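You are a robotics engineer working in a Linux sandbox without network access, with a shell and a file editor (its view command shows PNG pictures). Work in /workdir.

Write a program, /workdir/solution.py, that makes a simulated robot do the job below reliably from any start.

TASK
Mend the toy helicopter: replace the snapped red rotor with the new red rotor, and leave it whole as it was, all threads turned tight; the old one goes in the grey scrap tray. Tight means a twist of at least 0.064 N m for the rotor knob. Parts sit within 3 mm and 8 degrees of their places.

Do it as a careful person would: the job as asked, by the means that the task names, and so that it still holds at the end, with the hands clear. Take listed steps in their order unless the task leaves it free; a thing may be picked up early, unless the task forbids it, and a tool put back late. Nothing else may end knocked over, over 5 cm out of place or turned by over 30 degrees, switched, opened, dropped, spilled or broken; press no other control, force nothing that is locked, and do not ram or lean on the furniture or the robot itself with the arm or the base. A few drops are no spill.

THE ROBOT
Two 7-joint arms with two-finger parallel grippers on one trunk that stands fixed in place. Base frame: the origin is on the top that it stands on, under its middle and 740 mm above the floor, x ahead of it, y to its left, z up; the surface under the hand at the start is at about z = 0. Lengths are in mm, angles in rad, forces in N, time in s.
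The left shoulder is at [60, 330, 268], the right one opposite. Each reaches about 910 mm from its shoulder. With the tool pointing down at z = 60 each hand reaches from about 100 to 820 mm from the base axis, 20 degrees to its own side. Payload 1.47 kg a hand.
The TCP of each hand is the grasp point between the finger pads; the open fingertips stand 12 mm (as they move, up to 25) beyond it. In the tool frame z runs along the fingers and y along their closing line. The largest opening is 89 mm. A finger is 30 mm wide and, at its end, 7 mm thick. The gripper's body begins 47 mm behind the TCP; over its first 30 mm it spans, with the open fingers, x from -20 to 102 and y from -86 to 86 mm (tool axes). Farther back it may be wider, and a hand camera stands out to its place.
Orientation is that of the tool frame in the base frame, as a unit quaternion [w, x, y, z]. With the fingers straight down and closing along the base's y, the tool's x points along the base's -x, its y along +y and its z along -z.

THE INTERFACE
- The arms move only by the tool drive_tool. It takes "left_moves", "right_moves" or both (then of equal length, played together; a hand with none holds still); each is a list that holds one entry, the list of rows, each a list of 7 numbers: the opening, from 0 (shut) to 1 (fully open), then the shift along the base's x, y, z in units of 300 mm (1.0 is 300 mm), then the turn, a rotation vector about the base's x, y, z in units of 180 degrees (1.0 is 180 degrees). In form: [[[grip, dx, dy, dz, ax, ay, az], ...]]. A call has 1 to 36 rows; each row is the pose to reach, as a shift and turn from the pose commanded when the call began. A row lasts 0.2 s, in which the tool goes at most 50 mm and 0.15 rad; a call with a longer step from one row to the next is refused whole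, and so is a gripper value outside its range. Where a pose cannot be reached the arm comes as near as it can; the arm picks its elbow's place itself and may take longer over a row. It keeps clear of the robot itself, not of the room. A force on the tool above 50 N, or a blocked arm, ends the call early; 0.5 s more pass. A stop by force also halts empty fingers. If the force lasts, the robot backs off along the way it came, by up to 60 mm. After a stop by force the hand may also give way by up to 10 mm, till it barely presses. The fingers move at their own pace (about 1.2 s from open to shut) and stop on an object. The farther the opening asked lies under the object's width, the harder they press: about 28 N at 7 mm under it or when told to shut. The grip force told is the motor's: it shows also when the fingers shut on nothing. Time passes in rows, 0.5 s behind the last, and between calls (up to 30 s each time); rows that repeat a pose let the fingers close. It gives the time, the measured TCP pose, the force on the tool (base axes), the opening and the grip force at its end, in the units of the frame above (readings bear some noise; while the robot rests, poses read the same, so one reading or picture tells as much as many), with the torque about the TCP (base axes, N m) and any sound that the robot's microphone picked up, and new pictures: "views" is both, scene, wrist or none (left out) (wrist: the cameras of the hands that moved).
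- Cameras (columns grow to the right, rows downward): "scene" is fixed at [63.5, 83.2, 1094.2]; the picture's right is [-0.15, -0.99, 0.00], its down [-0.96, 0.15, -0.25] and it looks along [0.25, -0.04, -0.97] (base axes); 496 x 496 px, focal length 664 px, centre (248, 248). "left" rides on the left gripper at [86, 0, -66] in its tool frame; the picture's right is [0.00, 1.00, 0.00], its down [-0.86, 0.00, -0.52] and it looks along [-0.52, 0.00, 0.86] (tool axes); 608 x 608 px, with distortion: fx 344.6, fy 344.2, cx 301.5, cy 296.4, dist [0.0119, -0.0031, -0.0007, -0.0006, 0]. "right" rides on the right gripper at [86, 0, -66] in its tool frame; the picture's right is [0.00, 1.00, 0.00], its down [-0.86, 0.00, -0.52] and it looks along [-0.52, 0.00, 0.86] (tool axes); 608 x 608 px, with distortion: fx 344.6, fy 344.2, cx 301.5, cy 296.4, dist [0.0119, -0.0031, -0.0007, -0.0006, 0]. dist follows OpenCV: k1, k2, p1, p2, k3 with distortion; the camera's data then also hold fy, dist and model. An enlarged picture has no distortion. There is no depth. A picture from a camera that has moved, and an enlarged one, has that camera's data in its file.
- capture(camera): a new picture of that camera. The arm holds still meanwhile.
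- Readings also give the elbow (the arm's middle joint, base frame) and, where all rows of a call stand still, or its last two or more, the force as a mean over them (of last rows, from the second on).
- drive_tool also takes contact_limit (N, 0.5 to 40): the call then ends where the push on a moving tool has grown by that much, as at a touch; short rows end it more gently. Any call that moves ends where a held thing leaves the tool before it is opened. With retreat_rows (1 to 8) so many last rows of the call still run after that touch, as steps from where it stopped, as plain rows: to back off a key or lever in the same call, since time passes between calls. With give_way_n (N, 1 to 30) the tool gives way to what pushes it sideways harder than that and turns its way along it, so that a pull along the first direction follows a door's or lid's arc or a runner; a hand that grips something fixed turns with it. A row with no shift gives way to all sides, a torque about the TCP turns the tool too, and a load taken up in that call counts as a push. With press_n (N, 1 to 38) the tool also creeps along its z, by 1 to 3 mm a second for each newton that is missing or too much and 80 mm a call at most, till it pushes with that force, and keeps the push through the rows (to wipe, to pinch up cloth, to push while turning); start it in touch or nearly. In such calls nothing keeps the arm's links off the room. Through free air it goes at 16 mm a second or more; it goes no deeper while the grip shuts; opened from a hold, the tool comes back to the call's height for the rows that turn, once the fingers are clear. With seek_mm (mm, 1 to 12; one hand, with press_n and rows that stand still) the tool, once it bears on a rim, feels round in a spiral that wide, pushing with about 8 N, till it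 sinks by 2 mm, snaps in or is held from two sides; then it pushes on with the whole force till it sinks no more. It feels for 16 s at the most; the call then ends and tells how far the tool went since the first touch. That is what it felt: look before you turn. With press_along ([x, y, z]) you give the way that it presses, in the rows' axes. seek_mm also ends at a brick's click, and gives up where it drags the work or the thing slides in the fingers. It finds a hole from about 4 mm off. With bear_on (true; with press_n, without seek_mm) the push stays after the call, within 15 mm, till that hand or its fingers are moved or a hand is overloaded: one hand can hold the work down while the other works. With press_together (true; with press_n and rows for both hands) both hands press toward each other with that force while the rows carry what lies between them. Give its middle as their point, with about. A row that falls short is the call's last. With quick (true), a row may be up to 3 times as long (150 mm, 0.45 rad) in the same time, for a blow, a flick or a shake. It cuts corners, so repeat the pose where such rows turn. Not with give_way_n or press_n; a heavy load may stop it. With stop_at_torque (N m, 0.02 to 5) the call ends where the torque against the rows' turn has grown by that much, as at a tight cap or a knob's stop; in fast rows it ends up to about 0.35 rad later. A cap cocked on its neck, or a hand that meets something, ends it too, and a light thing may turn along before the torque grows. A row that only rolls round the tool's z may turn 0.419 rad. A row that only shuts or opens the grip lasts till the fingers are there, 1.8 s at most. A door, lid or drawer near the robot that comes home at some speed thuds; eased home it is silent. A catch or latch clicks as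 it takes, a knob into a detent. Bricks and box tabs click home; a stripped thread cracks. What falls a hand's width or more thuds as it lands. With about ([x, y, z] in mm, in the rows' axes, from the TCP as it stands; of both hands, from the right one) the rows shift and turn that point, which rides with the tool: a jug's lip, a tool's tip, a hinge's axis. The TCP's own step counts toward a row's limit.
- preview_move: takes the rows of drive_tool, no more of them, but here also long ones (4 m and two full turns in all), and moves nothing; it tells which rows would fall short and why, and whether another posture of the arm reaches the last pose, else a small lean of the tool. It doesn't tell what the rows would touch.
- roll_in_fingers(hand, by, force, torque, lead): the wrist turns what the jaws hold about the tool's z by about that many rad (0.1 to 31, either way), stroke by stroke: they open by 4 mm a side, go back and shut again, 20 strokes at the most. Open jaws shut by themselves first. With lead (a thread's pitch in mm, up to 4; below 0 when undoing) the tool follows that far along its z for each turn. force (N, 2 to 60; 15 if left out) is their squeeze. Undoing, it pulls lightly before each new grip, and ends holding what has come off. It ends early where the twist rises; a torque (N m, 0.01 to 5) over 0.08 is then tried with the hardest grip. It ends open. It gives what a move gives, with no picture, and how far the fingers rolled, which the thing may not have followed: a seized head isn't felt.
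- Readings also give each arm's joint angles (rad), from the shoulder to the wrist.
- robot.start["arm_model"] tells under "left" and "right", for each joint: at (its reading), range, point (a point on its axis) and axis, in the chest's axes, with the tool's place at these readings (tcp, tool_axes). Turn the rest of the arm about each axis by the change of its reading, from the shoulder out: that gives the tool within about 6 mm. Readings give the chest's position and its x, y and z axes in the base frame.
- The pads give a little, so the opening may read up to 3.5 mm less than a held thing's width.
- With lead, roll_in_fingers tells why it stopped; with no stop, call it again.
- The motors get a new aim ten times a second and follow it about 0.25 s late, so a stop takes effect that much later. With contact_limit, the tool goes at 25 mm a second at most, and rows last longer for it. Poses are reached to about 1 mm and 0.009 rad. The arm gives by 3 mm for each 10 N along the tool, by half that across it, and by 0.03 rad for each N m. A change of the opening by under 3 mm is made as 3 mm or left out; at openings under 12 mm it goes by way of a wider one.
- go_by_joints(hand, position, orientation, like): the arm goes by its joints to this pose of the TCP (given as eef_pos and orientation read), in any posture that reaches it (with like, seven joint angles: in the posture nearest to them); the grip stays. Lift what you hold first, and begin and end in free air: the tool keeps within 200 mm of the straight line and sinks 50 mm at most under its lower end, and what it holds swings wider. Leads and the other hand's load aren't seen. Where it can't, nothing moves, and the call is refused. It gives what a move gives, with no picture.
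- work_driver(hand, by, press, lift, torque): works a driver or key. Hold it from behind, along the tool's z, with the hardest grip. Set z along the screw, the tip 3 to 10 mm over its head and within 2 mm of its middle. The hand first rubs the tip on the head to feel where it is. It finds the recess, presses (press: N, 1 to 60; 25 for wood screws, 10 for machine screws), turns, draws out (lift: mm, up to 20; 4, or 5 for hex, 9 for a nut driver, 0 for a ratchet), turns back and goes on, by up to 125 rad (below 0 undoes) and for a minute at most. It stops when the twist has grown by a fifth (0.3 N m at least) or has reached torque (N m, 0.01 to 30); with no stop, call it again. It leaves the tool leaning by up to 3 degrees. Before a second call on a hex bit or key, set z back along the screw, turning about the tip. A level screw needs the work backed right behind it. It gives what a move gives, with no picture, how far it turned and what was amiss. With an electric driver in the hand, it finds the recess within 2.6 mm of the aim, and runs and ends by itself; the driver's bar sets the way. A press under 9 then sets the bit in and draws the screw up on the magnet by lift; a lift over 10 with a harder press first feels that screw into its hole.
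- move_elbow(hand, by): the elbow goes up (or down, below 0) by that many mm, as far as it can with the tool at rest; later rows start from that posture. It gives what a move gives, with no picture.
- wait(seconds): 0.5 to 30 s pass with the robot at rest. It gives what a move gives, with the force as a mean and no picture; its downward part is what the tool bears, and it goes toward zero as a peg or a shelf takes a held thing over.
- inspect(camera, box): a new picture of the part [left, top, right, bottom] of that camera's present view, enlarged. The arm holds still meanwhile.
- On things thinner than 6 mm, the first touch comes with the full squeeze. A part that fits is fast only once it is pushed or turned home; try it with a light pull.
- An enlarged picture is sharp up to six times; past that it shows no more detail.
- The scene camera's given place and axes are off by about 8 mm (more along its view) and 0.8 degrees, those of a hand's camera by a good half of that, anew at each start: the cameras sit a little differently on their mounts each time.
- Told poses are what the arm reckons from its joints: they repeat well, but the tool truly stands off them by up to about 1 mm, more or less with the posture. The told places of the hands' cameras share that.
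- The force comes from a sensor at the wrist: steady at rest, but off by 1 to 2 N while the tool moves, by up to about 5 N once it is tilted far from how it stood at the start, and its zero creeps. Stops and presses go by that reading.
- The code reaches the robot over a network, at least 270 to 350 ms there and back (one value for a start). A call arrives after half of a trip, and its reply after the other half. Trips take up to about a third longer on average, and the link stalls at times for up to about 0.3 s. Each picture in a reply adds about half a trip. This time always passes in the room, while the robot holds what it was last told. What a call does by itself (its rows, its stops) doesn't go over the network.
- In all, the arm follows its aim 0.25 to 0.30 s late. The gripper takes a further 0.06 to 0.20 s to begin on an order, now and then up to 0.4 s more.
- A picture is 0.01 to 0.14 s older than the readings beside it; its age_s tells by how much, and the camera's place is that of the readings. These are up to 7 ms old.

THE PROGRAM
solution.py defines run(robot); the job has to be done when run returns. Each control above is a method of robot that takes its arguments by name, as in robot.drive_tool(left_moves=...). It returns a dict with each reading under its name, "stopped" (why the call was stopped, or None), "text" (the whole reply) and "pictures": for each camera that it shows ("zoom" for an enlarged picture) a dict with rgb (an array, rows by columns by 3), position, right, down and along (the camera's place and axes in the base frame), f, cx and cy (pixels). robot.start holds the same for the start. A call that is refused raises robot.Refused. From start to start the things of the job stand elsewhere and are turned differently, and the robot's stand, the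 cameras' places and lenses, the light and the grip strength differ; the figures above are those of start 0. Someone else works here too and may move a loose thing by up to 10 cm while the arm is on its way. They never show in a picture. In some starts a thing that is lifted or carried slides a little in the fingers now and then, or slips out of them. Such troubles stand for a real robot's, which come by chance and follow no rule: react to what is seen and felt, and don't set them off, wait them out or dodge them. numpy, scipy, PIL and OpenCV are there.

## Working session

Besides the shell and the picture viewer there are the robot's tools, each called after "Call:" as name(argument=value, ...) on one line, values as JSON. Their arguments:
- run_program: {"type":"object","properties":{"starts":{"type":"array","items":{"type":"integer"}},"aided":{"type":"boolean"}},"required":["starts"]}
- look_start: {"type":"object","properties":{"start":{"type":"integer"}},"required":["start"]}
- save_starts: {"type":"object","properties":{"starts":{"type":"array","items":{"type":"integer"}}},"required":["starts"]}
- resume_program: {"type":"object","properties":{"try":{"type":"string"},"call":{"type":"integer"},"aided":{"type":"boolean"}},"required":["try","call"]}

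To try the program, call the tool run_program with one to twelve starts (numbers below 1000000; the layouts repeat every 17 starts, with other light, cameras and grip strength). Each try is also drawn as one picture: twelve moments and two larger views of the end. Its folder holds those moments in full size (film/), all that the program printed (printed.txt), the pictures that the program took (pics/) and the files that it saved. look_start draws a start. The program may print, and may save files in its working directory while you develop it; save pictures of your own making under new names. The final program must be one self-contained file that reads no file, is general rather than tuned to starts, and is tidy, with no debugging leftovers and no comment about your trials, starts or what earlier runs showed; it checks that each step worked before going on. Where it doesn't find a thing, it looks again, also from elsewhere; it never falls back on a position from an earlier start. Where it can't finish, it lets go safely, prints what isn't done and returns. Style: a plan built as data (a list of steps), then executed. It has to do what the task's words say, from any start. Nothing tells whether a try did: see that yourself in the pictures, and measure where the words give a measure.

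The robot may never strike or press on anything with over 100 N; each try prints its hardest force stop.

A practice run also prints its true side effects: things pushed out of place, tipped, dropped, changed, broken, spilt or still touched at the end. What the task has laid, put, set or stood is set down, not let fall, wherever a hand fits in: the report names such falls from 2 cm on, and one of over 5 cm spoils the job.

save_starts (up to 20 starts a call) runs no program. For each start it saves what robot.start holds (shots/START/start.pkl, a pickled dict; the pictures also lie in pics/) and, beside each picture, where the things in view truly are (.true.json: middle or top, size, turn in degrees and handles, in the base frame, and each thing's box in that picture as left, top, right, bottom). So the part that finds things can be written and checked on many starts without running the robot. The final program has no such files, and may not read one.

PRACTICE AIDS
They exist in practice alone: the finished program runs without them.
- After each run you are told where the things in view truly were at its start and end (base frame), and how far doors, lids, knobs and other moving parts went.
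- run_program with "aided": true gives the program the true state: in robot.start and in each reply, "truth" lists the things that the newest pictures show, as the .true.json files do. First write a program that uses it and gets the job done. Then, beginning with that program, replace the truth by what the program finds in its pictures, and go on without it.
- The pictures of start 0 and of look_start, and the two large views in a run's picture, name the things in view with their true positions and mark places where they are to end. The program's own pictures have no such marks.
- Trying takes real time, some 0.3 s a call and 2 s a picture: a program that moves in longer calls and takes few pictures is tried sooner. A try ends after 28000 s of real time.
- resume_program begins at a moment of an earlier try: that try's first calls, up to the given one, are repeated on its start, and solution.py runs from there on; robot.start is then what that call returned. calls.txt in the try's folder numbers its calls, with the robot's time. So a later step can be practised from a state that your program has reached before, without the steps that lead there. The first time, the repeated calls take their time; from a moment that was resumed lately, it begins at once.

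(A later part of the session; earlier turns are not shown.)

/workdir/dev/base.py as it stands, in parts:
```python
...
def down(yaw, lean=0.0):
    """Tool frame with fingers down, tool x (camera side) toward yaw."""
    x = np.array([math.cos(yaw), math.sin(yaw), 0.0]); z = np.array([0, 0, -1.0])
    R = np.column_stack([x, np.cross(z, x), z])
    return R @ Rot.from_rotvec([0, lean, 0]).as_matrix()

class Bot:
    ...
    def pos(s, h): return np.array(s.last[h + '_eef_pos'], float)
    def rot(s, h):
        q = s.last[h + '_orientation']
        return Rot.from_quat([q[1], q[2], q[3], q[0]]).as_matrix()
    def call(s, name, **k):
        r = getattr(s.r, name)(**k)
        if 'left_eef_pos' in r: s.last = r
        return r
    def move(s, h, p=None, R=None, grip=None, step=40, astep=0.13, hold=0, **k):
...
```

View /workdir/runs/003_start16/film.png

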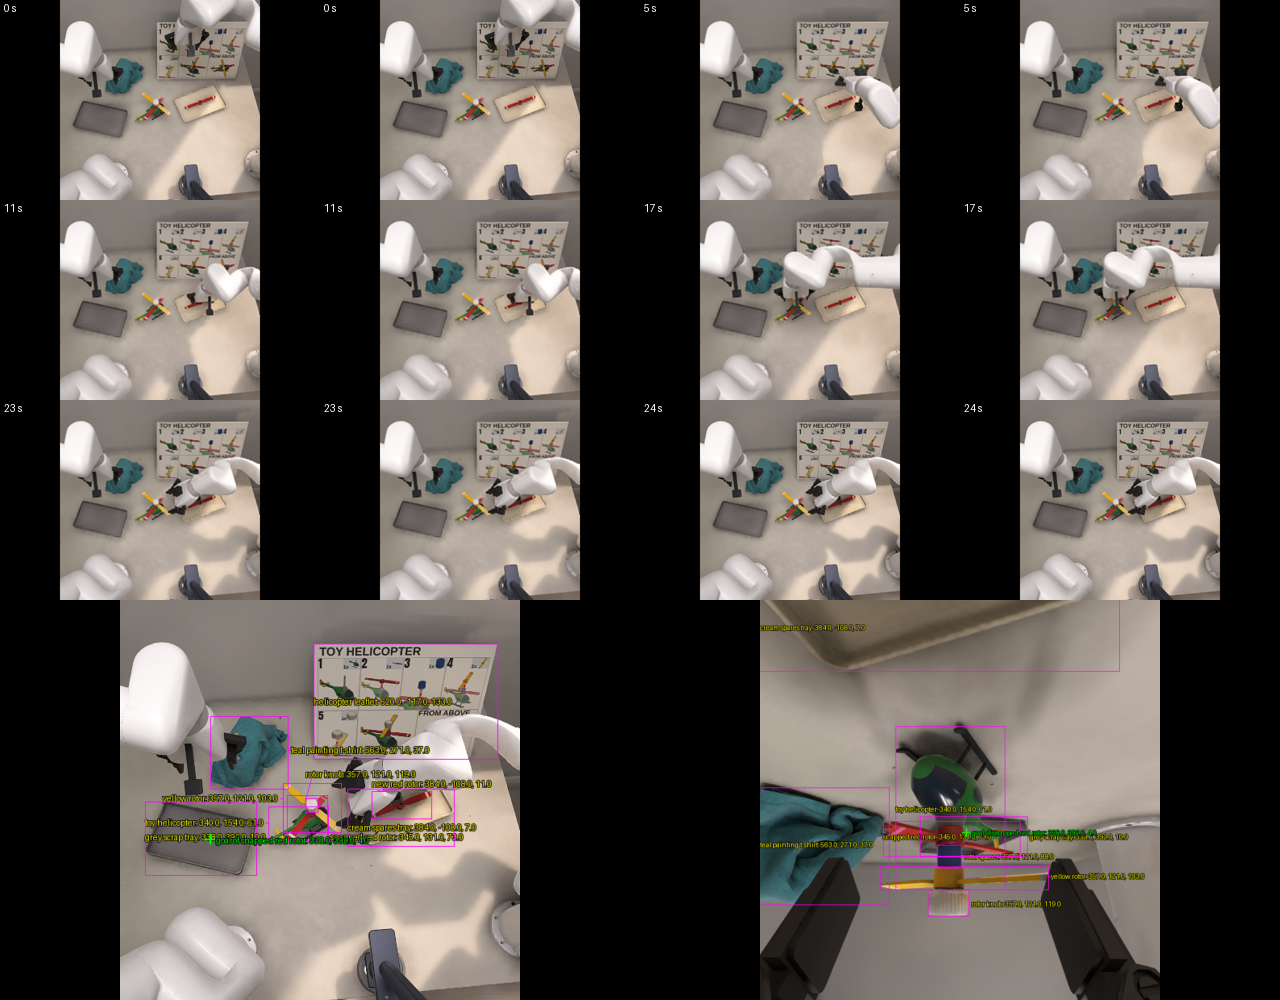

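```bash
cd /workdir; cat > dev/mont.py <<'E'
import sys
from PIL import Image
def mont(files,out,cols=2,size=None):
    ims=[Image.open(f).convert('RGB') if isinstance(f,str) else Image.fromarray(f) for f in files]
    if size: ims=[i.resize((size,int(size*i.height/i.width)),Image.LANCZOS) for i in ims]
    w=max(i.width for i in ims);h=max(i.height for i in ims)
    W=Image.new('RGB',(w*cols,h*((len(ims)+cols-1)//cols)))
    for k,i in enumerate(ims): W.paste(i,(w*(k%cols),h*(k//cols)))
    W.save(out)
if __name__=='__main__':
    mont(sys.argv[4:],sys.argv[1],int(sys.argv[2]),int(sys.argv[3]) or None)
E
P=runs/003_start16/pics; python3 dev/mont.py pics/m.png 3 0 $P/004_right.png $P/009_right.png $P/010_zoom.png $P/014_right.png $P/018_right.png
```

```text
(no output)
```

View /workdir/pics/m.png

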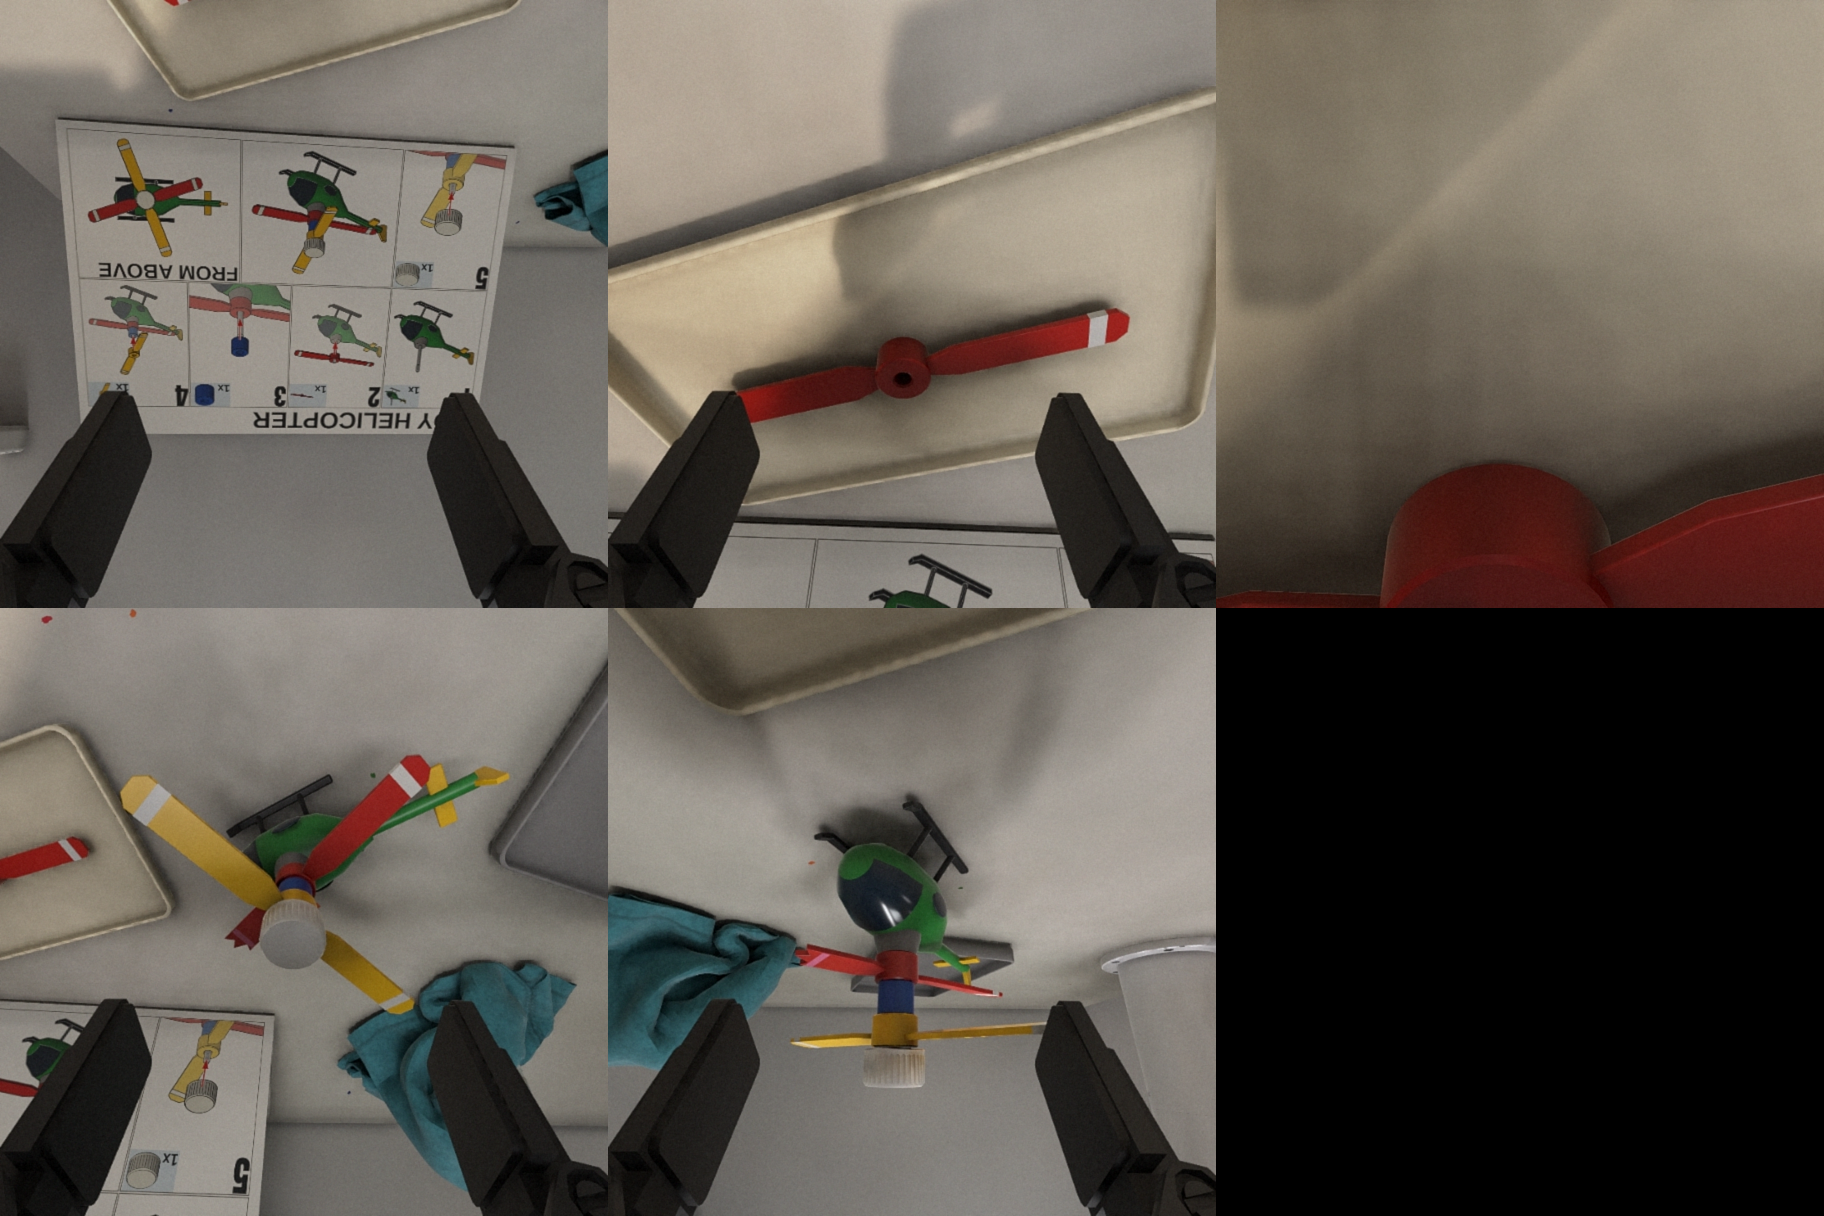

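```bash
cd /workdir/dev && cat >> base.py <<'E'
def show(tag, r, h='right'):
    t = [l for l in r['text'].split('\n') if not l.startswith(('left_', 'right_', 'chest', 'time', 'right joints', 'left joints'))]
    q = r[h + '_orientation']; R = Rot.from_quat([q[1], q[2], q[3], q[0]]).as_matrix()
    print(tag, 't', r['time'], r[h + '_eef_pos'], 'yaw %.1f' % math.degrees(math.atan2(R[1, 0], R[0, 0])), 'F', r[h + '_ft_force'], 'T', r[h + '_ft_torque'], 'w', r[h + '_grip_width'], r[h + '_gripper_force'], 'j7', r[h + '_joint angles'][6], r['stopped'], t)
def tr(r, names=('toy helicopter', 'rotor knob', 'yellow rotor', 'rotor spacer', 'snapped red rotor', 'new red rotor')):
    print('    ', [(t['name'], t['centre'], t['yaw'], t['tilt']) for t in r['truth'] if t['name'] in names])
def project(pic, P):
    d = np.asarray(P, float) - pic['position']
    z = d @ pic['along']
    return np.array([pic['cx'] + pic['f'] * (d @ pic['right']) / z, pic['cy'] + pic['f'] * (d @ pic['down']) / z])
def zoom(robot, h, P, half):
    pic = robot.capture(camera=h)['pictures'][h]
    u, v = project(pic, P)
    return robot.inspect(camera=h, box=[int(u - half), int(v - half), int(u + half), int(v + half)])
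E
cat > e2.py <<'E'
def run(robot):
    b = Bot(robot)
    K = np.array([357, 121, 119.])
    N = np.array([384, -108, 18.])
    Y = down(math.pi / 2)
    show('a', b.move('right', [240, -60, 250], down(2.4)))
    show('a', b.move('right', [240, -60, 60], Y))
    for g in (1.0, 0.6, 0.4, 0.3, 0.2, 0.0):
        show('grip', b.move('right', [240, -60, 34], Y, grip=g, hold=6))
        r = b.move('right', [240, -60, 0], Y, step=2, contact_limit=3)
        show('touch', r)
        show('rest', b.call('wait', seconds=0.5))
        show('up', b.move('right', [240, -60, 34], Y))
    show('a', b.move('right', [240, -60, 200], Y, grip=1))
    show('a', b.move('right', N + [0, -80, 60], down(math.pi / 2)))
    zoom(robot, 'right', N, 50)
    show('a', b.move('right', N + [0, -80, 200], Y))
    show('a', b.move('right', K + [0, 0, 70], Y, grip=0.55))
    show('a', b.move('right', K + [0, 0, 17], Y))
    zoom(robot, 'right', K, 100)
    show('shut', b.move('right', grip=0.2, hold=5))
    tr(zoom(robot, 'right', K, 100))
E
cat base.py e2.py > ../solution.py
```

```text
(no output)
```

Call:
run_program(starts=[16], aided=true)

```text
start 16: the program ran to its end; ended at 65 s after 38 calls; force stops 1, the hardest at 50 N; side effects: heli knob is still touched; picture: runs/004_start16/film.png
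truly, at the start (base frame, mm): toy helicopter middle [340.0, 154.0, 61.0], turned -62.0 degrees; new red rotor middle [384.0, -108.0, 11.0], turned -73.0 degrees; rotor spacer middle [357.0, 121.0, 88.0], turned -62.0 degrees; yellow rotor middle [357.0, 121.0, 103.0], turned 46.0 degrees; rotor knob middle [357.0, 121.0, 119.0], turned -62.0 degrees; snapped red rotor middle [345.0, 131.0, 73.0], turned -42.0 degrees; heli tray left top [338.0, 392.0, 4.0], turned -108.0 degrees; helicopter leaflet middle [620.0, -117.0, 133.0], turned -94.0 degrees; grey scrap tray middle [338.0, 392.0, 10.0], turned -108.0 degrees; teal painting t-shirt middle [563.0, 271.0, 37.0], its own corners (two of the hem, then the upper outer ends) [[483.0, 272.0, 2.0], [557.0, 282.0, 1.0], [612.0, 177.0, 1.0], [509.0, 354.0, 1.0]], the middle of its top edge [647.0, 257.0, 5.0], 19% lying open; cream spares tray middle [384.0, -108.0, 7.0], turned -73.0 degrees
truly, at the end (base frame, mm): toy helicopter middle [340.0, 154.0, 61.0], turned -62.0 degrees; new red rotor middle [384.0, -107.0, 11.0], turned -73.0 degrees; rotor spacer middle [358.0, 121.0, 88.0], turned -62.0 degrees; yellow rotor middle [358.0, 121.0, 103.0], turned 46.0 degrees; rotor knob middle [358.0, 121.0, 119.0], turned -62.0 degrees; snapped red rotor middle [346.0, 131.0, 73.0], turned -42.0 degrees; heli tray left top [338.0, 392.0, 4.0], turned -108.0 degrees; cream spares tray middle [384.0, -107.0, 7.0], turned -73.0 degrees; teal painting t-shirt middle [563.0, 271.0, 37.0], its own corners (two of the hem, then the upper outer ends) [[483.0, 272.0, 2.0], [557.0, 282.0, 1.0], [612.0, 177.0, 1.0], [509.0, 354.0, 1.0]], the middle of its top edge [647.0, 257.0, 5.0], 19% lying open; grey scrap tray middle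 [338.0, 392.0, 10.0], turned -108.0 degrees; helicopter leaflet middle [620.0, -117.0, 133.0], turned -94.0 degrees
s far along as the tool got ["stopped in row 7 (right hand): the force on the tool changed by as much as was asked; the commanded pose now lies on the row's line, as far along as the tool got"]
rest t 39.3 [239.7, -59.6, 25.5] yaw 90.1 F [-0.3, 0.3, 0.7] T [-0.01, -0.02, 0.01] w 18.0 0.0 j7 -0.646 None []
up t 40.4 [240.5, -60.6, 33.6] yaw 90.0 F [-0.5, -0.2, 0.3] T [0.02, -0.07, 0.0] w 18.0 0.1 j7 -0.738 None []
grip t 42.7 [239.5, -59.6, 34.3] yaw 90.1 F [0.0, -0.1, 0.2] T [0.01, -0.01, 0.0] w 0.0 23.0 j7 -0.74 None []
touch t 45.0 [239.5, -58.9, 24.6] yaw 90.2 F [-1.0, -0.8, 2.8] T [0.02, 0.0, 0.01] w 0.0 0.0 j7 -0.606 stopped in row 7 (right hand): the force on the tool passed its limit at 50 N (the readings are from after the stop); the commanded pose is now the measured one ['stops so far: 1, the hardest at 50 N', 'stopped in row 7 (right hand): the force on the tool passed its limit at 50 N (the readings are from after the stop); the commanded pose is now the measured one']
rest t 46.4 [239.4, -58.9, 24.6] yaw 90.2 F [-1.0, -0.7, 2.9] T [0.02, 0.01, 0.02] w 0.0 0.1 j7 -0.606 None ['stops so far: 1, the hardest at 50 N']
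up t 47.4 [240.9, -60.6, 33.5] yaw 90.2 F [-0.2, 0.0, 0.3] T [0.01, -0.03, 0.0] w 0.0 0.0 j7 -0.749 None ['stops so far: 1, the hardest at 50 N']
a t 49.5 [239.0, -59.3, 200.6] yaw 89.7 F [-0.5, 0.3, -0.2] T [-0.05, -0.07, 0.0] w 88.8 0.1 j7 -0.995 None ['stops so far: 1, the hardest at 50 N']
a t 51.8 [384.7, -188.8, 77.8] yaw 90.0 F [-0.2, -0.1, 0.0] T [0.01, -0.03, 0.01] w 88.8 0.1 j7 -1.267 None ['stops so far: 1, the hardest at 50 N']
a t 54.5 [383.0, -187.9, 218.2] yaw 90.1 F [-0.4, -0.4, 0.0] T [0.06, -0.06, 0.0] w 88.8 0.2 j7 -1.379 None ['stops so far: 1, the hardest at 50 N']
a t 57.7 [357.7, 120.4, 189.5] yaw 89.8 F [-0.1, -0.1, 0.6] T [0.01, -0.02, 0.0] w 48.8 0.1 j7 -0.332 None ['stops so far: 1, the hardest at 50 N']
a t 59.9 [356.8, 121.3, 135.3] yaw 89.9 F [0.1, 0.0, 0.5] T [-0.01, 0.02, 0.01] w 48.8 0.1 j7 -0.281 None ['stops so far: 1, the hardest at 50 N']
shut t 63.7 [357.9, 121.2, 135.3] yaw 89.9 F [-0.3, -0.1, 0.3] T [-0.01, -0.06, 0.0] w 27.6 24.1 j7 -0.283 None ['stops so far: 1, the hardest at 50 N']
     [('toy helicopter', [340.0, 154.0, 61.0], -62.0, 0), ('new red rotor', [384.0, -107.0, 11.0], -73.0, 0), ('rotor spacer', [358.0, 121.0, 88.0], -62.0, 0), ('yellow rotor', [358.0, 121.0, 103.0], 46.0, 0), ('rotor knob', [358.0, 121.0, 119.0], -62.0, 0), ('snapped red rotor', [346.0, 131.0, 73.0], -42.0, 0)]
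```

```bash
cd /workdir/runs/004_start16; cut -c1-150 printed.txt | head -28; ls pics | grep png; cd /workdir; P=runs/004_start16/pics; python3 dev/mont.py pics/m.png 3 0 $(ls $P/*_zoom.png) $(ls $P/*_right.png | tail -3)
```

```text
a t 2.4 [239.8, -59.8, 250.1] yaw 137.3 F [0.0, 0.2, 0.8] T [-0.03, 0.0, 0.0] w 88.8 0.0 j7 -1.693 None []
a t 4.8 [240.4, -60.6, 60.1] yaw 90.4 F [0.1, 0.3, -0.1] T [-0.05, 0.01, 0.01] w 88.8 0.0 j7 -0.864 None []
grip t 7.0 [240.1, -59.3, 34.2] yaw 89.7 F [-0.1, 0.1, 0.1] T [-0.02, -0.03, 0.01] w 88.8 0.1 j7 -0.724 None []
touch t 10.0 [240.4, -60.1, 18.5] yaw 89.7 F [-0.8, 0.0, 1.0] T [-0.04, -0.11, -0.01] w 88.8 0.0 j7 -0.52 stopped in row 10 (right hand): the force on
rest t 11.4 [240.5, -60.0, 18.5] yaw 89.9 F [-0.5, 0.1, 0.3] T [0.0, -0.09, 0.01] w 88.8 0.0 j7 -0.517 None []
up t 12.5 [239.5, -60.6, 34.1] yaw 89.9 F [-0.1, 0.2, 0.1] T [-0.03, -0.01, 0.01] w 88.8 0.1 j7 -0.737 None []
grip t 14.7 [239.6, -59.3, 33.9] yaw 89.9 F [-0.3, 0.2, -0.2] T [-0.02, -0.04, 0.0] w 52.8 0.0 j7 -0.724 None []
touch t 17.2 [240.3, -58.7, 22.6] yaw 90.1 F [0.0, 0.9, 1.7] T [0.03, 0.03, -0.02] w 52.8 0.0 j7 -0.565 stopped in row 8 (right hand): the force on th
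rest t 18.5 [240.3, -59.0, 22.6] yaw 90.1 F [0.0, 0.9, 1.8] T [0.05, -0.02, 0.0] w 53.2 0.1 j7 -0.565 None []
up t 19.6 [239.5, -60.7, 33.8] yaw 90.0 F [0.0, 0.2, 0.0] T [-0.03, -0.01, 0.01] w 52.8 0.0 j7 -0.735 None []
grip t 21.9 [239.6, -60.5, 33.8] yaw 90.1 F [-0.2, 0.2, -0.1] T [-0.03, -0.03, 0.0] w 36.0 0.0 j7 -0.733 None []
touch t 24.2 [240.5, -59.1, 24.6] yaw 90.0 F [-0.3, 0.0, 1.2] T [-0.03, -0.05, 0.01] w 36.0 0.2 j7 -0.62 stopped in row 7 (right hand): the force on t
rest t 25.6 [240.5, -59.1, 24.7] yaw 90.1 F [-0.2, 0.1, 1.2] T [-0.03, -0.06, 0.01] w 36.0 0.0 j7 -0.621 None []
up t 26.6 [240.2, -60.5, 34.0] yaw 90.2 F [-0.4, -0.1, -0.1] T [0.01, -0.06, 0.0] w 36.0 0.0 j7 -0.744 None []
grip t 28.9 [240.3, -60.0, 33.9] yaw 90.2 F [0.0, 0.2, 0.1] T [-0.03, 0.0, 0.0] w 26.8 0.1 j7 -0.754 None []
touch t 31.0 [239.5, -59.6, 25.3] yaw 90.2 F [0.3, 0.0, 0.5] T [-0.01, 0.03, 0.0] w 26.8 0.1 j7 -0.641 stopped in row 7 (right hand): the force on the
rest t 32.4 [239.4, -59.6, 25.3] yaw 90.2 F [0.4, 0.2, 0.6] T [-0.01, 0.05, 0.01] w 26.8 0.0 j7 -0.641 None []
up t 33.5 [240.3, -60.6, 33.7] yaw 89.6 F [-0.3, -0.1, 0.0] T [0.02, -0.04, 0.0] w 26.8 0.1 j7 -0.731 None []
grip t 35.8 [240.2, -60.0, 33.8] yaw 90.1 F [-0.1, -0.2, 0.1] T [0.02, -0.01, 0.0] w 18.0 0.1 j7 -0.754 None []
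touch t 38.0 [239.6, -59.6, 25.5] yaw 90.1 F [-0.2, 0.2, 0.5] T [-0.01, -0.03, 0.01] w 18.0 0.1 j7 -0.646 stopped in row 7 (right hand): the force on 
rest t 39.3 [239.7, -59.6, 25.5] yaw 90.1 F [-0.3, 0.3, 0.7] T [-0.01, -0.02, 0.01] w 18.0 0.0 j7 -0.646 None []
up t 40.4 [240.5, -60.6, 33.6] yaw 90.0 F [-0.5, -0.2, 0.3] T [0.02, -0.07, 0.0] w 18.0 0.1 j7 -0.738 None []
grip t 42.7 [239.5, -59.6, 34.3] yaw 90.1 F [0.0, -0.1, 0.2] T [0.01, -0.01, 0.0] w 0.0 23.0 j7 -0.74 None []
touch t 45.0 [239.5, -58.9, 24.6] yaw 90.2 F [-1.0, -0.8, 2.8] T [0.02, 0.0, 0.01] w 0.0 0.0 j7 -0.606 stopped in row 7 (right hand): the force on the
rest t 46.4 [239.4, -58.9, 24.6] yaw 90.2 F [-1.0, -0.7, 2.9] T [0.02, 0.01, 0.02] w 0.0 0.1 j7 -0.606 None ['stops so far: 1, the hardest at 50 N']
up t 47.4 [240.9, -60.6, 33.5] yaw 90.2 F [-0.2, 0.0, 0.3] T [0.01, -0.03, 0.0] w 0.0 0.0 j7 -0.749 None ['stops so far: 1, the hardest at 50 N']
a t 49.5 [239.0, -59.3, 200.6] yaw 89.7 F [-0.5, 0.3, -0.2] T [-0.05, -0.07, 0.0] w 88.8 0.1 j7 -0.995 None ['stops so far: 1, the hardest at 50 N']
a t 51.8 [384.7, -188.8, 77.8] yaw 90.0 F [-0.2, -0.1, 0.0] T [0.01, -0.03, 0.01] w 88.8 0.1 j7 -1.267 None ['stops so far: 1, the hardest at 50 N']
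000_left.png
000_right.png
000_scene.png
037_right.png
038_zoom.png
043_right.png
044_zoom.png
047_right.png
048_zoom.png
```

View /workdir/pics/m.png

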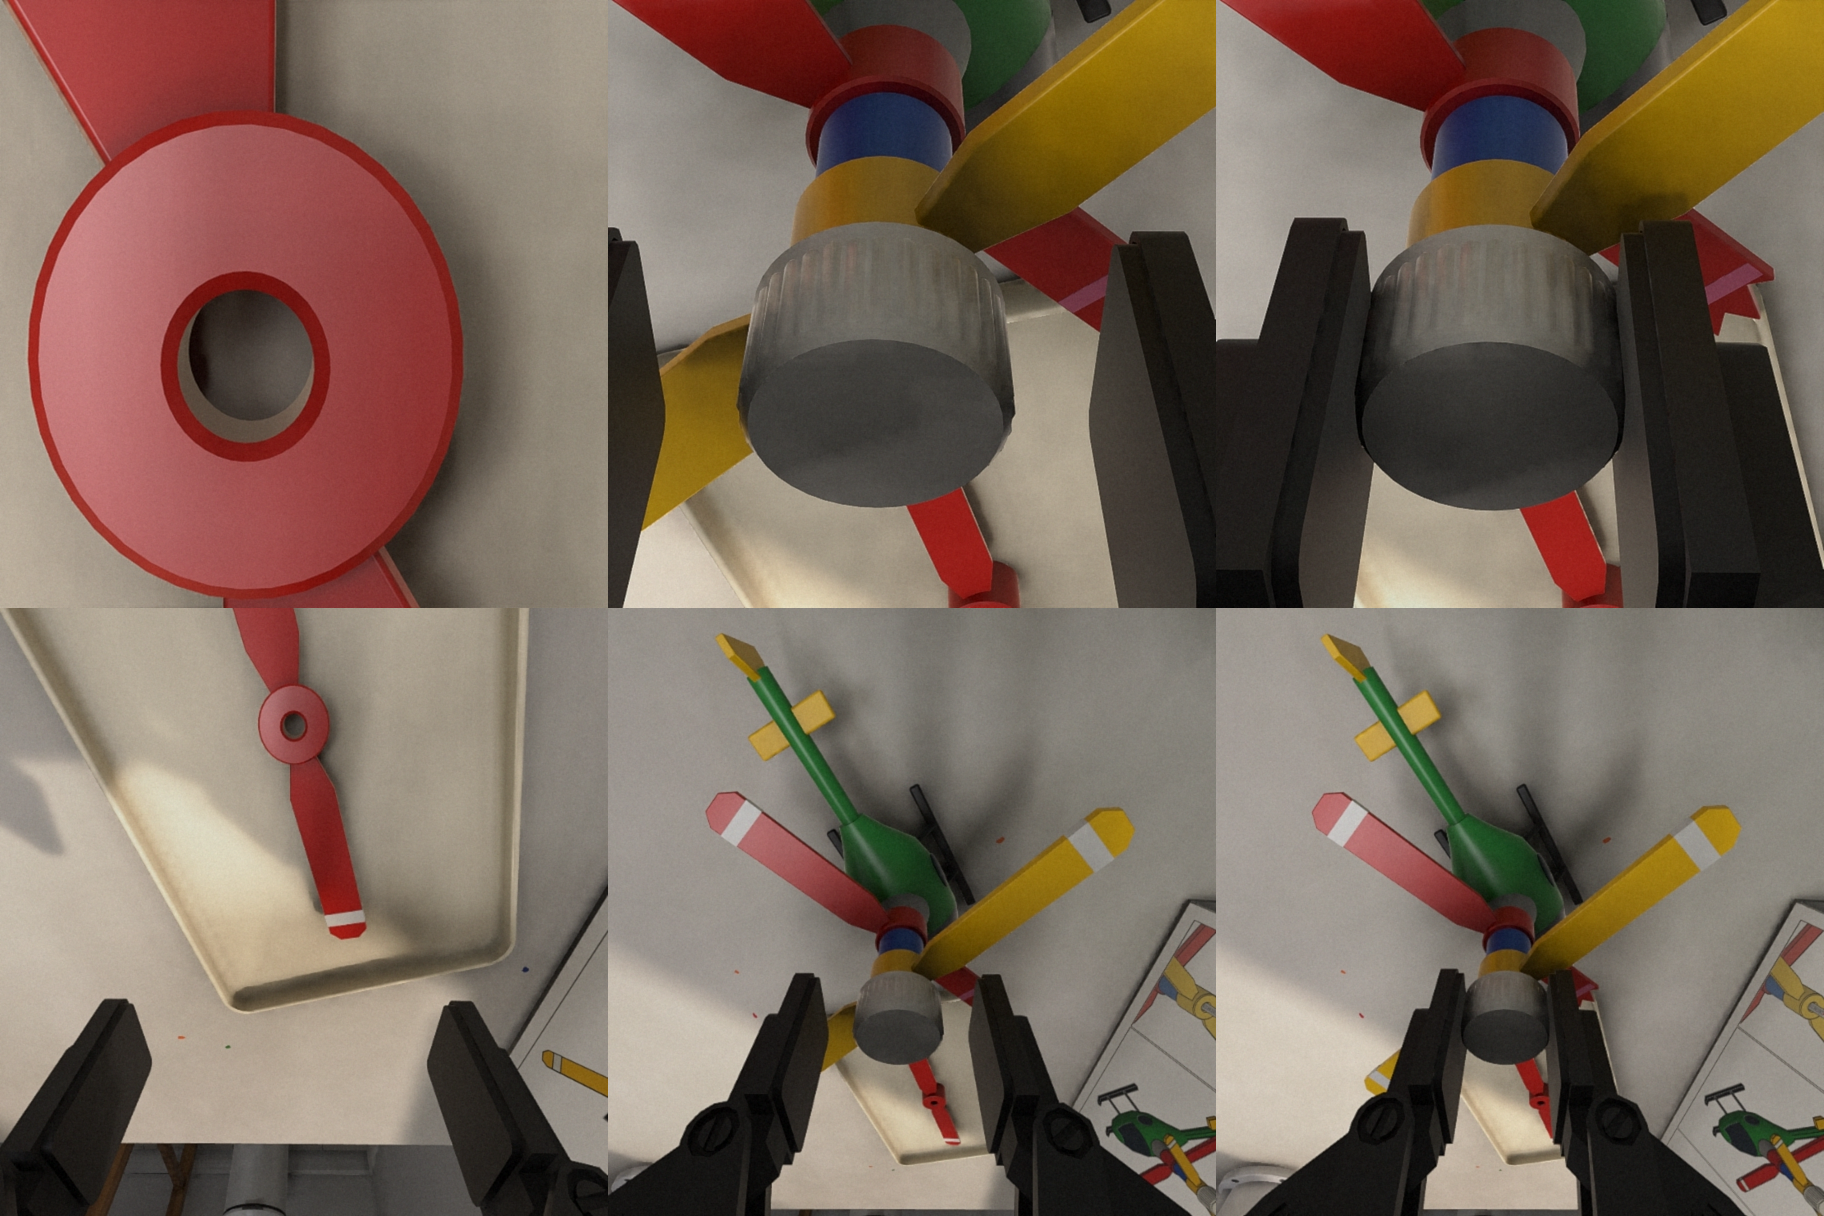

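```bash
cd /workdir/dev && cat > e3.py <<'E'
def run(robot):
    b = Bot(robot)
    b.grip['right'] = 0.2
    b.last = robot.wait(seconds=0.5)
    show('s', b.last)
    def turn(a, n, **k):
        rows = [[0.2, 0, 0, 0, 0, 0, a * i / n / math.pi] for i in range(1, n + 1)]
        rows += [rows[-1]] * 2
        r = b.call('drive_tool', right_moves=[rows], views='wrist', **k)
        show('turn', r); tr(r)
    turn(0.1, 4)
    turn(0.0, 8, press_n=10)
    for i in range(5):
        turn(0.1, 4, press_n=10)
    turn(0.5, 8, press_n=10)
    turn(0.3, 4)
E
cat base.py e3.py > ../solution.py
```

```text
(no output)
```

Call:
resume_program(try="004_start16", call=38, aided=true)

```text
start 16: the program ran to its end; ended at 88 s after 10 calls; force stops 1, the hardest at 50 N; side effects: heli knob is still touched; picture: runs/005_start16/film.png
truly, at the start (base frame, mm): toy helicopter middle [340.0, 154.0, 61.0], turned -62.0 degrees; new red rotor middle [384.0, -108.0, 11.0], turned -73.0 degrees; rotor spacer middle [357.0, 121.0, 88.0], turned -62.0 degrees; yellow rotor middle [357.0, 121.0, 103.0], turned 46.0 degrees; rotor knob middle [357.0, 121.0, 119.0], turned -62.0 degrees; snapped red rotor middle [345.0, 131.0, 73.0], turned -42.0 degrees; heli tray left top [338.0, 392.0, 4.0], turned -108.0 degrees; helicopter leaflet middle [620.0, -117.0, 133.0], turned -94.0 degrees; grey scrap tray middle [338.0, 392.0, 10.0], turned -108.0 degrees; teal painting t-shirt middle [563.0, 271.0, 37.0], its own corners (two of the hem, then the upper outer ends) [[483.0, 272.0, 2.0], [557.0, 282.0, 1.0], [612.0, 177.0, 1.0], [509.0, 354.0, 1.0]], the middle of its top edge [647.0, 257.0, 5.0], 19% lying open; cream spares tray middle [384.0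, -108.0, 7.0], turned -73.0 degrees
truly, at the end (base frame, mm): toy helicopter middle [334.0, 152.0, 61.0], turned -50.0 degrees; new red rotor middle [384.0, -107.0, 11.0], turned -73.0 degrees; rotor spacer middle [358.0, 124.0, 88.0], turned -50.0 degrees; yellow rotor middle [358.0, 124.0, 103.0], turned 58.0 degrees; rotor knob middle [358.0, 124.0, 119.0], turned 19.0 degrees; snapped red rotor middle [345.0, 132.0, 73.0], turned -30.0 degrees; heli tray left top [338.0, 392.0, 4.0], turned -108.0 degrees; cream spares tray middle [384.0, -107.0, 7.0], turned -73.0 degrees; teal painting t-shirt middle [563.0, 271.0, 37.0], its own corners (two of the hem, then the upper outer ends) [[483.0, 272.0, 2.0], [557.0, 282.0, 1.0], [612.0, 177.0, 1.0], [509.0, 354.0, 1.0]], the middle of its top edge [647.0, 257.0, 5.0], 19% lying open; grey scrap tray middle [338.0, 392.0, 10.0], turned -108.0 degrees; helicopter leaflet middle [620.0, -117.0, 133.0], turned -94.0 degrees
.0, 0), ('yellow rotor', [358.0, 124.0, 103.0], 57.0, 0), ('rotor knob', [358.0, 124.0, 119.0], -44.0, 0), ('snapped red rotor', [345.0, 132.0, 73.0], -31.0, 0)]
turn t 78.1 [358.0, 124.3, 135.3] yaw 112.8 F [-0.8, -1.9, 11.5] T [-0.04, 0.09, -0.06] w 27.6 24.4 j7 -0.644 None ['stops so far: 1, the hardest at 50 N']
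     [('toy helicopter', [335.0, 153.0, 61.0], -50.0, 0), ('new red rotor', [384.0, -107.0, 11.0], -73.0, 0), ('rotor spacer', [358.0, 124.0, 88.0], -50.0, 0), ('yellow rotor', [358.0, 124.0, 103.0], 57.0, 0), ('rotor knob', [358.0, 124.0, 119.0], -39.0, 0), ('snapped red rotor', [345.0, 132.0, 73.0], -31.0, 0)]
turn t 80.5 [358.1, 124.3, 135.3] yaw 118.4 F [-0.1, -0.2, 11.3] T [0.1, 0.03, -0.06] w 27.6 24.7 j7 -0.733 None ['stops so far: 1, the hardest at 50 N']
     [('toy helicopter', [335.0, 153.0, 61.0], -50.0, 0), ('new red rotor', [384.0, -107.0, 11.0], -73.0, 0), ('rotor spacer', [358.0, 124.0, 88.0], -50.0, 0), ('yellow rotor', [358.0, 124.0, 103.0], 58.0, 0), ('rotor knob', [358.0, 124.0, 119.0], -33.0, 0), ('snapped red rotor', [345.0, 132.0, 73.0], -30.0, 0)]
turn t 82.7 [358.0, 124.3, 135.3] yaw 124.2 F [0.3, 0.3, 10.7] T [0.03, 0.05, -0.03] w 27.6 25.0 j7 -0.824 None ['stops so far: 1, the hardest at 50 N']
     [('toy helicopter', [334.0, 153.0, 61.0], -50.0, 0), ('new red rotor', [384.0, -107.0, 11.0], -73.0, 0), ('rotor spacer', [358.0, 124.0, 88.0], -50.0, 0), ('yellow rotor', [358.0, 124.0, 103.0], 58.0, 0), ('rotor knob', [358.0, 124.0, 119.0], -27.0, 0), ('snapped red rotor', [345.0, 132.0, 73.0], -30.0, 0)]
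turn t 85.8 [358.1, 124.2, 135.4] yaw 153.1 F [0.4, 1.4, 9.1] T [0.04, -0.13, -0.01] w 27.6 24.5 j7 -1.285 None ['stops so far: 1, the hardest at 50 N']
     [('toy helicopter', [334.0, 152.0, 61.0], -50.0, 0), ('new red rotor', [384.0, -107.0, 11.0], -73.0, 0), ('rotor spacer', [358.0, 124.0, 88.0], -50.0, 0), ('yellow rotor', [358.0, 124.0, 103.0], 58.0, 0), ('rotor knob', [358.0, 124.0, 119.0], 2.0, 0), ('snapped red rotor', [345.0, 132.0, 73.0], -30.0, 0)]
turn t 88.0 [358.0, 124.3, 135.4] yaw 170.5 F [0.5, -1.5, 10.0] T [0.03, -0.01, -0.01] w 27.6 24.6 j7 -1.557 None ['stops so far: 1, the hardest at 50 N']
     [('toy helicopter', [334.0, 152.0, 61.0], -50.0, 0), ('new red rotor', [384.0, -107.0, 11.0], -73.0, 0), ('rotor spacer', [358.0, 124.0, 88.0], -50.0, 0), ('yellow rotor', [358.0, 124.0, 103.0], 58.0, 0), ('rotor knob', [358.0, 124.0, 119.0], 19.0, 0), ('snapped red rotor', [345.0, 132.0, 73.0], -30.0, 0)]
```

```bash
cd /workdir/runs/005_start16; sed -e "s/('new red rotor[^)]*), //; s/('rotor spacer[^)]*), //; s/\['stops so.*//" printed.txt | head -12
```

```text
s t 66.2 [357.8, 121.0, 135.4] yaw 89.8 F [-0.2, -0.3, 0.5] T [0.01, -0.06, 0.0] w 27.6 24.1 j7 -0.283 None 
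turn t 68.3 [357.7, 121.9, 135.4] yaw 95.9 F [0.4, 0.2, 0.3] T [0.02, 0.04, 0.0] w 27.6 24.5 j7 -0.377 None 
     [('toy helicopter', [337.0, 152.0, 61.0], -56.0, 0), ('yellow rotor', [358.0, 122.0, 103.0], 52.0, 0), ('rotor knob', [358.0, 122.0, 119.0], -56.0, 0), ('snapped red rotor', [345.0, 131.0, 73.0], -36.0, 0)]
turn t 71.3 [358.2, 123.0, 135.5] yaw 95.9 F [-0.1, -0.7, 9.9] T [-0.05, 0.05, 0.0] w 27.6 23.9 j7 -0.375 None 
     [('toy helicopter', [337.0, 154.0, 61.0], -56.0, 0), ('yellow rotor', [358.0, 123.0, 103.0], 53.0, 0), ('rotor knob', [358.0, 123.0, 119.0], -56.0, 0), ('snapped red rotor', [346.0, 132.0, 73.0], -36.0, 0)]
turn t 73.6 [358.8, 124.0, 135.4] yaw 101.4 F [-0.6, -1.3, 9.5] T [0.05, -0.1, -0.1] w 27.6 24.8 j7 -0.464 None 
     [('toy helicopter', [337.0, 154.0, 61.0], -53.0, 0), ('yellow rotor', [359.0, 124.0, 103.0], 55.0, 0), ('rotor knob', [359.0, 124.0, 119.0], -50.0, 0), ('snapped red rotor', [346.0, 133.0, 73.0], -33.0, 0)]
turn t 75.8 [358.4, 124.3, 135.4] yaw 107.0 F [0.7, 1.1, 8.5] T [0.04, 0.09, -0.08] w 27.6 24.3 j7 -0.55 None 
     [('toy helicopter', [335.0, 153.0, 61.0], -51.0, 0), ('yellow rotor', [358.0, 124.0, 103.0], 57.0, 0), ('rotor knob', [358.0, 124.0, 119.0], -44.0, 0), ('snapped red rotor', [345.0, 132.0, 73.0], -31.0, 0)]
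turn t 78.1 [358.0, 124.3, 135.3] yaw 112.8 F [-0.8, -1.9, 11.5] T [-0.04, 0.09, -0.06] w 27.6 24.4 j7 -0.644 None 
     [('toy helicopter', [335.0, 153.0, 61.0], -50.0, 0), ('yellow rotor', [358.0, 124.0, 103.0], 57.0, 0), ('rotor knob', [358.0, 124.0, 119.0], -39.0, 0), ('snapped red rotor', [345.0, 132.0, 73.0], -31.0, 0)]
turn t 80.5 [358.1, 124.3, 135.3] yaw 118.4 F [-0.1, -0.2, 11.3] T [0.1, 0.03, -0.06] w 27.6 24.7 j7 -0.733 None 
```

```bash
cd /workdir/dev && sed -i "s/'chest', 'time',/'chest', 'time', 'stops so far',/" base.py && cat > e4.py <<'E'
def run(robot):
    b = Bot(robot)
    b.last = robot.wait(seconds=0.5)
    show('s', b.last)
    for i in range(5):
        r = b.call('roll_in_fingers', hand='right', by=-6.28, lead=-2.0)
        show('roll', r); print([k for k in r if not k.startswith(('left', 'right'))])
        r = zoom(robot, 'right', [358, 124, 119], 100); tr(r, ('toy helicopter', 'rotor knob', 'yellow rotor'))
        if b.last['right_gripper_force'] > 5: break
E
cat base.py e4.py > ../solution.py
```

```text
(no output)
```

Call:
resume_program(try="005_start16", call=48, aided=true)

```text
start 16: the program ran to its end; ended at 109 s after 4 calls; force stops 0; side effects: heli knob is still touched; picture: runs/006_start16/film.png
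truly, at the start (base frame, mm): toy helicopter middle [340.0, 154.0, 61.0], turned -62.0 degrees; new red rotor middle [384.0, -108.0, 11.0], turned -73.0 degrees; rotor spacer middle [357.0, 121.0, 88.0], turned -62.0 degrees; yellow rotor middle [357.0, 121.0, 103.0], turned 46.0 degrees; rotor knob middle [357.0, 121.0, 119.0], turned -62.0 degrees; snapped red rotor middle [345.0, 131.0, 73.0], turned -42.0 degrees; heli tray left top [338.0, 392.0, 4.0], turned -108.0 degrees; helicopter leaflet middle [620.0, -117.0, 133.0], turned -94.0 degrees; grey scrap tray middle [338.0, 392.0, 10.0], turned -108.0 degrees; teal painting t-shirt middle [563.0, 271.0, 37.0], its own corners (two of the hem, then the upper outer ends) [[483.0, 272.0, 2.0], [557.0, 282.0, 1.0], [612.0, 177.0, 1.0], [509.0, 354.0, 1.0]], the middle of its top edge [647.0, 257.0, 5.0], 19% lying open; cream spares tray middle [384.0, -108.0, 7.0], turned -73.0 degrees
truly, at the end (base frame, mm): toy helicopter middle [385.0, 98.0, 67.0], turned 140.0 degrees; new red rotor middle [384.0, -107.0, 11.0], turned -73.0 degrees; rotor spacer middle [357.0, 122.0, 94.0], turned 139.0 degrees; yellow rotor middle [357.0, 122.0, 109.0], turned -113.0 degrees; rotor knob middle [357.0, 122.0, 125.0], turned -80.0 degrees; snapped red rotor middle [371.0, 116.0, 79.0], turned 159.0 degrees; heli tray left top [338.0, 392.0, 4.0], turned -108.0 degrees; cream spares tray middle [384.0, -107.0, 7.0], turned -73.0 degrees; teal painting t-shirt middle [563.0, 271.0, 37.0], its own corners (two of the hem, then the upper outer ends) [[483.0, 272.0, 2.0], [557.0, 282.0, 1.0], [612.0, 177.0, 1.0], [509.0, 354.0, 1.0]], the middle of its top edge [647.0, 257.0, 5.0], 19% lying open; grey scrap tray middle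 [338.0, 392.0, 10.0], turned -108.0 degrees; helicopter leaflet middle [620.0, -117.0, 133.0], turned -94.0 degrees
s t 89.6 [358.1, 124.3, 135.4] yaw 170.5 F [0.5, -1.5, 10.1] T [0.04, 0.0, -0.01] w 27.6 24.6 j7 -1.557 None []
roll t 108.0 [356.7, 121.9, 141.4] yaw -109.6 F [-0.1, 0.0, -0.9] T [0.0, -0.01, 0.0] w 27.6 27.9 j7 -2.88 it has come off its thread and is still held ['fingers rolled: -4.538', 'strokes: 2', 'stopped: it has come off its thread and is still held']
['stopped', 'text', 'time', 'chest position', 'chest axes', 'stops so far', 'fingers rolled', 'strokes', 'truth', 'pictures']
     [('toy helicopter', [385.0, 98.0, 67.0], 140.0, 0), ('yellow rotor', [357.0, 122.0, 109.0], -113.0, 0), ('rotor knob', [357.0, 122.0, 125.0], -80.0, 0)]
```

```bash
cd /workdir/dev && cat > e5.py <<'E'
def run(robot):
    b = Bot(robot)
    Y = down(math.pi / 2)
    rng = np.random.default_rng(0)
    cmd = b.pos('right'); Rc = b.rot('right')
    def go(p, R=Y, hold=0, n=None, **k):
        nonlocal cmd, Rc
        d = np.array(p, float) - cmd; a = Rot.from_matrix(R @ Rc.T).as_rotvec()
        n = n or max(1, math.ceil(np.linalg.norm(d) / 40), math.ceil(np.linalg.norm(a) / 0.13))
        rows = [[0.4, *map(float, d * i / n / 300), *map(float, a * i / n / math.pi)] for i in range(1, n + 1)]
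        r = b.call('drive_tool', right_moves=[rows + [rows[-1]] * hold], **k)
        cmd = np.array(p, float); Rc = R
        print(np.round(d, 1), 'hold', hold, 'err', np.round(b.pos('right') - cmd, 1), np.round(np.degrees(Rot.from_matrix(b.rot('right') @ R.T).as_rotvec()), 2), r['right_joint angles'], r['time'], r['stopped'])
    P = np.array([300, 60, 200.])
    go(P + [0, 0, 60]); go(P)
    for i in range(3): go(P)
    go(P, hold=10)
    p = P.copy()
    for d in ([.3, 0, 0], [.3, 0, 0], [.3, 0, 0], [.3, 0, 0], [-.3, 0, 0], [-.3, 0, 0], [-.3, 0, 0], [-.3, 0, 0], [0, .5, 0], [0, .5, 0], [0, .5, 0], [0, -.5, 0], [0, -.5, 0], [0, -.5, 0], [0, 20, 0], [0, -20, 0], [0, 20, 0], [0, -20, 0], [20, 0, 0], [-20, 0, 0]):
        p = p + d; go(p)
    for i in range(6):
        p = p + [0, 0, -4]; go(p, n=2)
    for i in range(4):
        p = p + [0, 0, 4]; go(p, n=2)
    go(p + [0, 0, -10], n=10)
    go(p + [0, 0, -12], n=2, contact_limit=3)
    go(p + [0, 0, -14], n=2, contact_limit=3)
    go(p + [0, 0, -16], n=2, contact_limit=3)
E
cat base.py e5.py > ../solution.py
```

```text
(no output)
```

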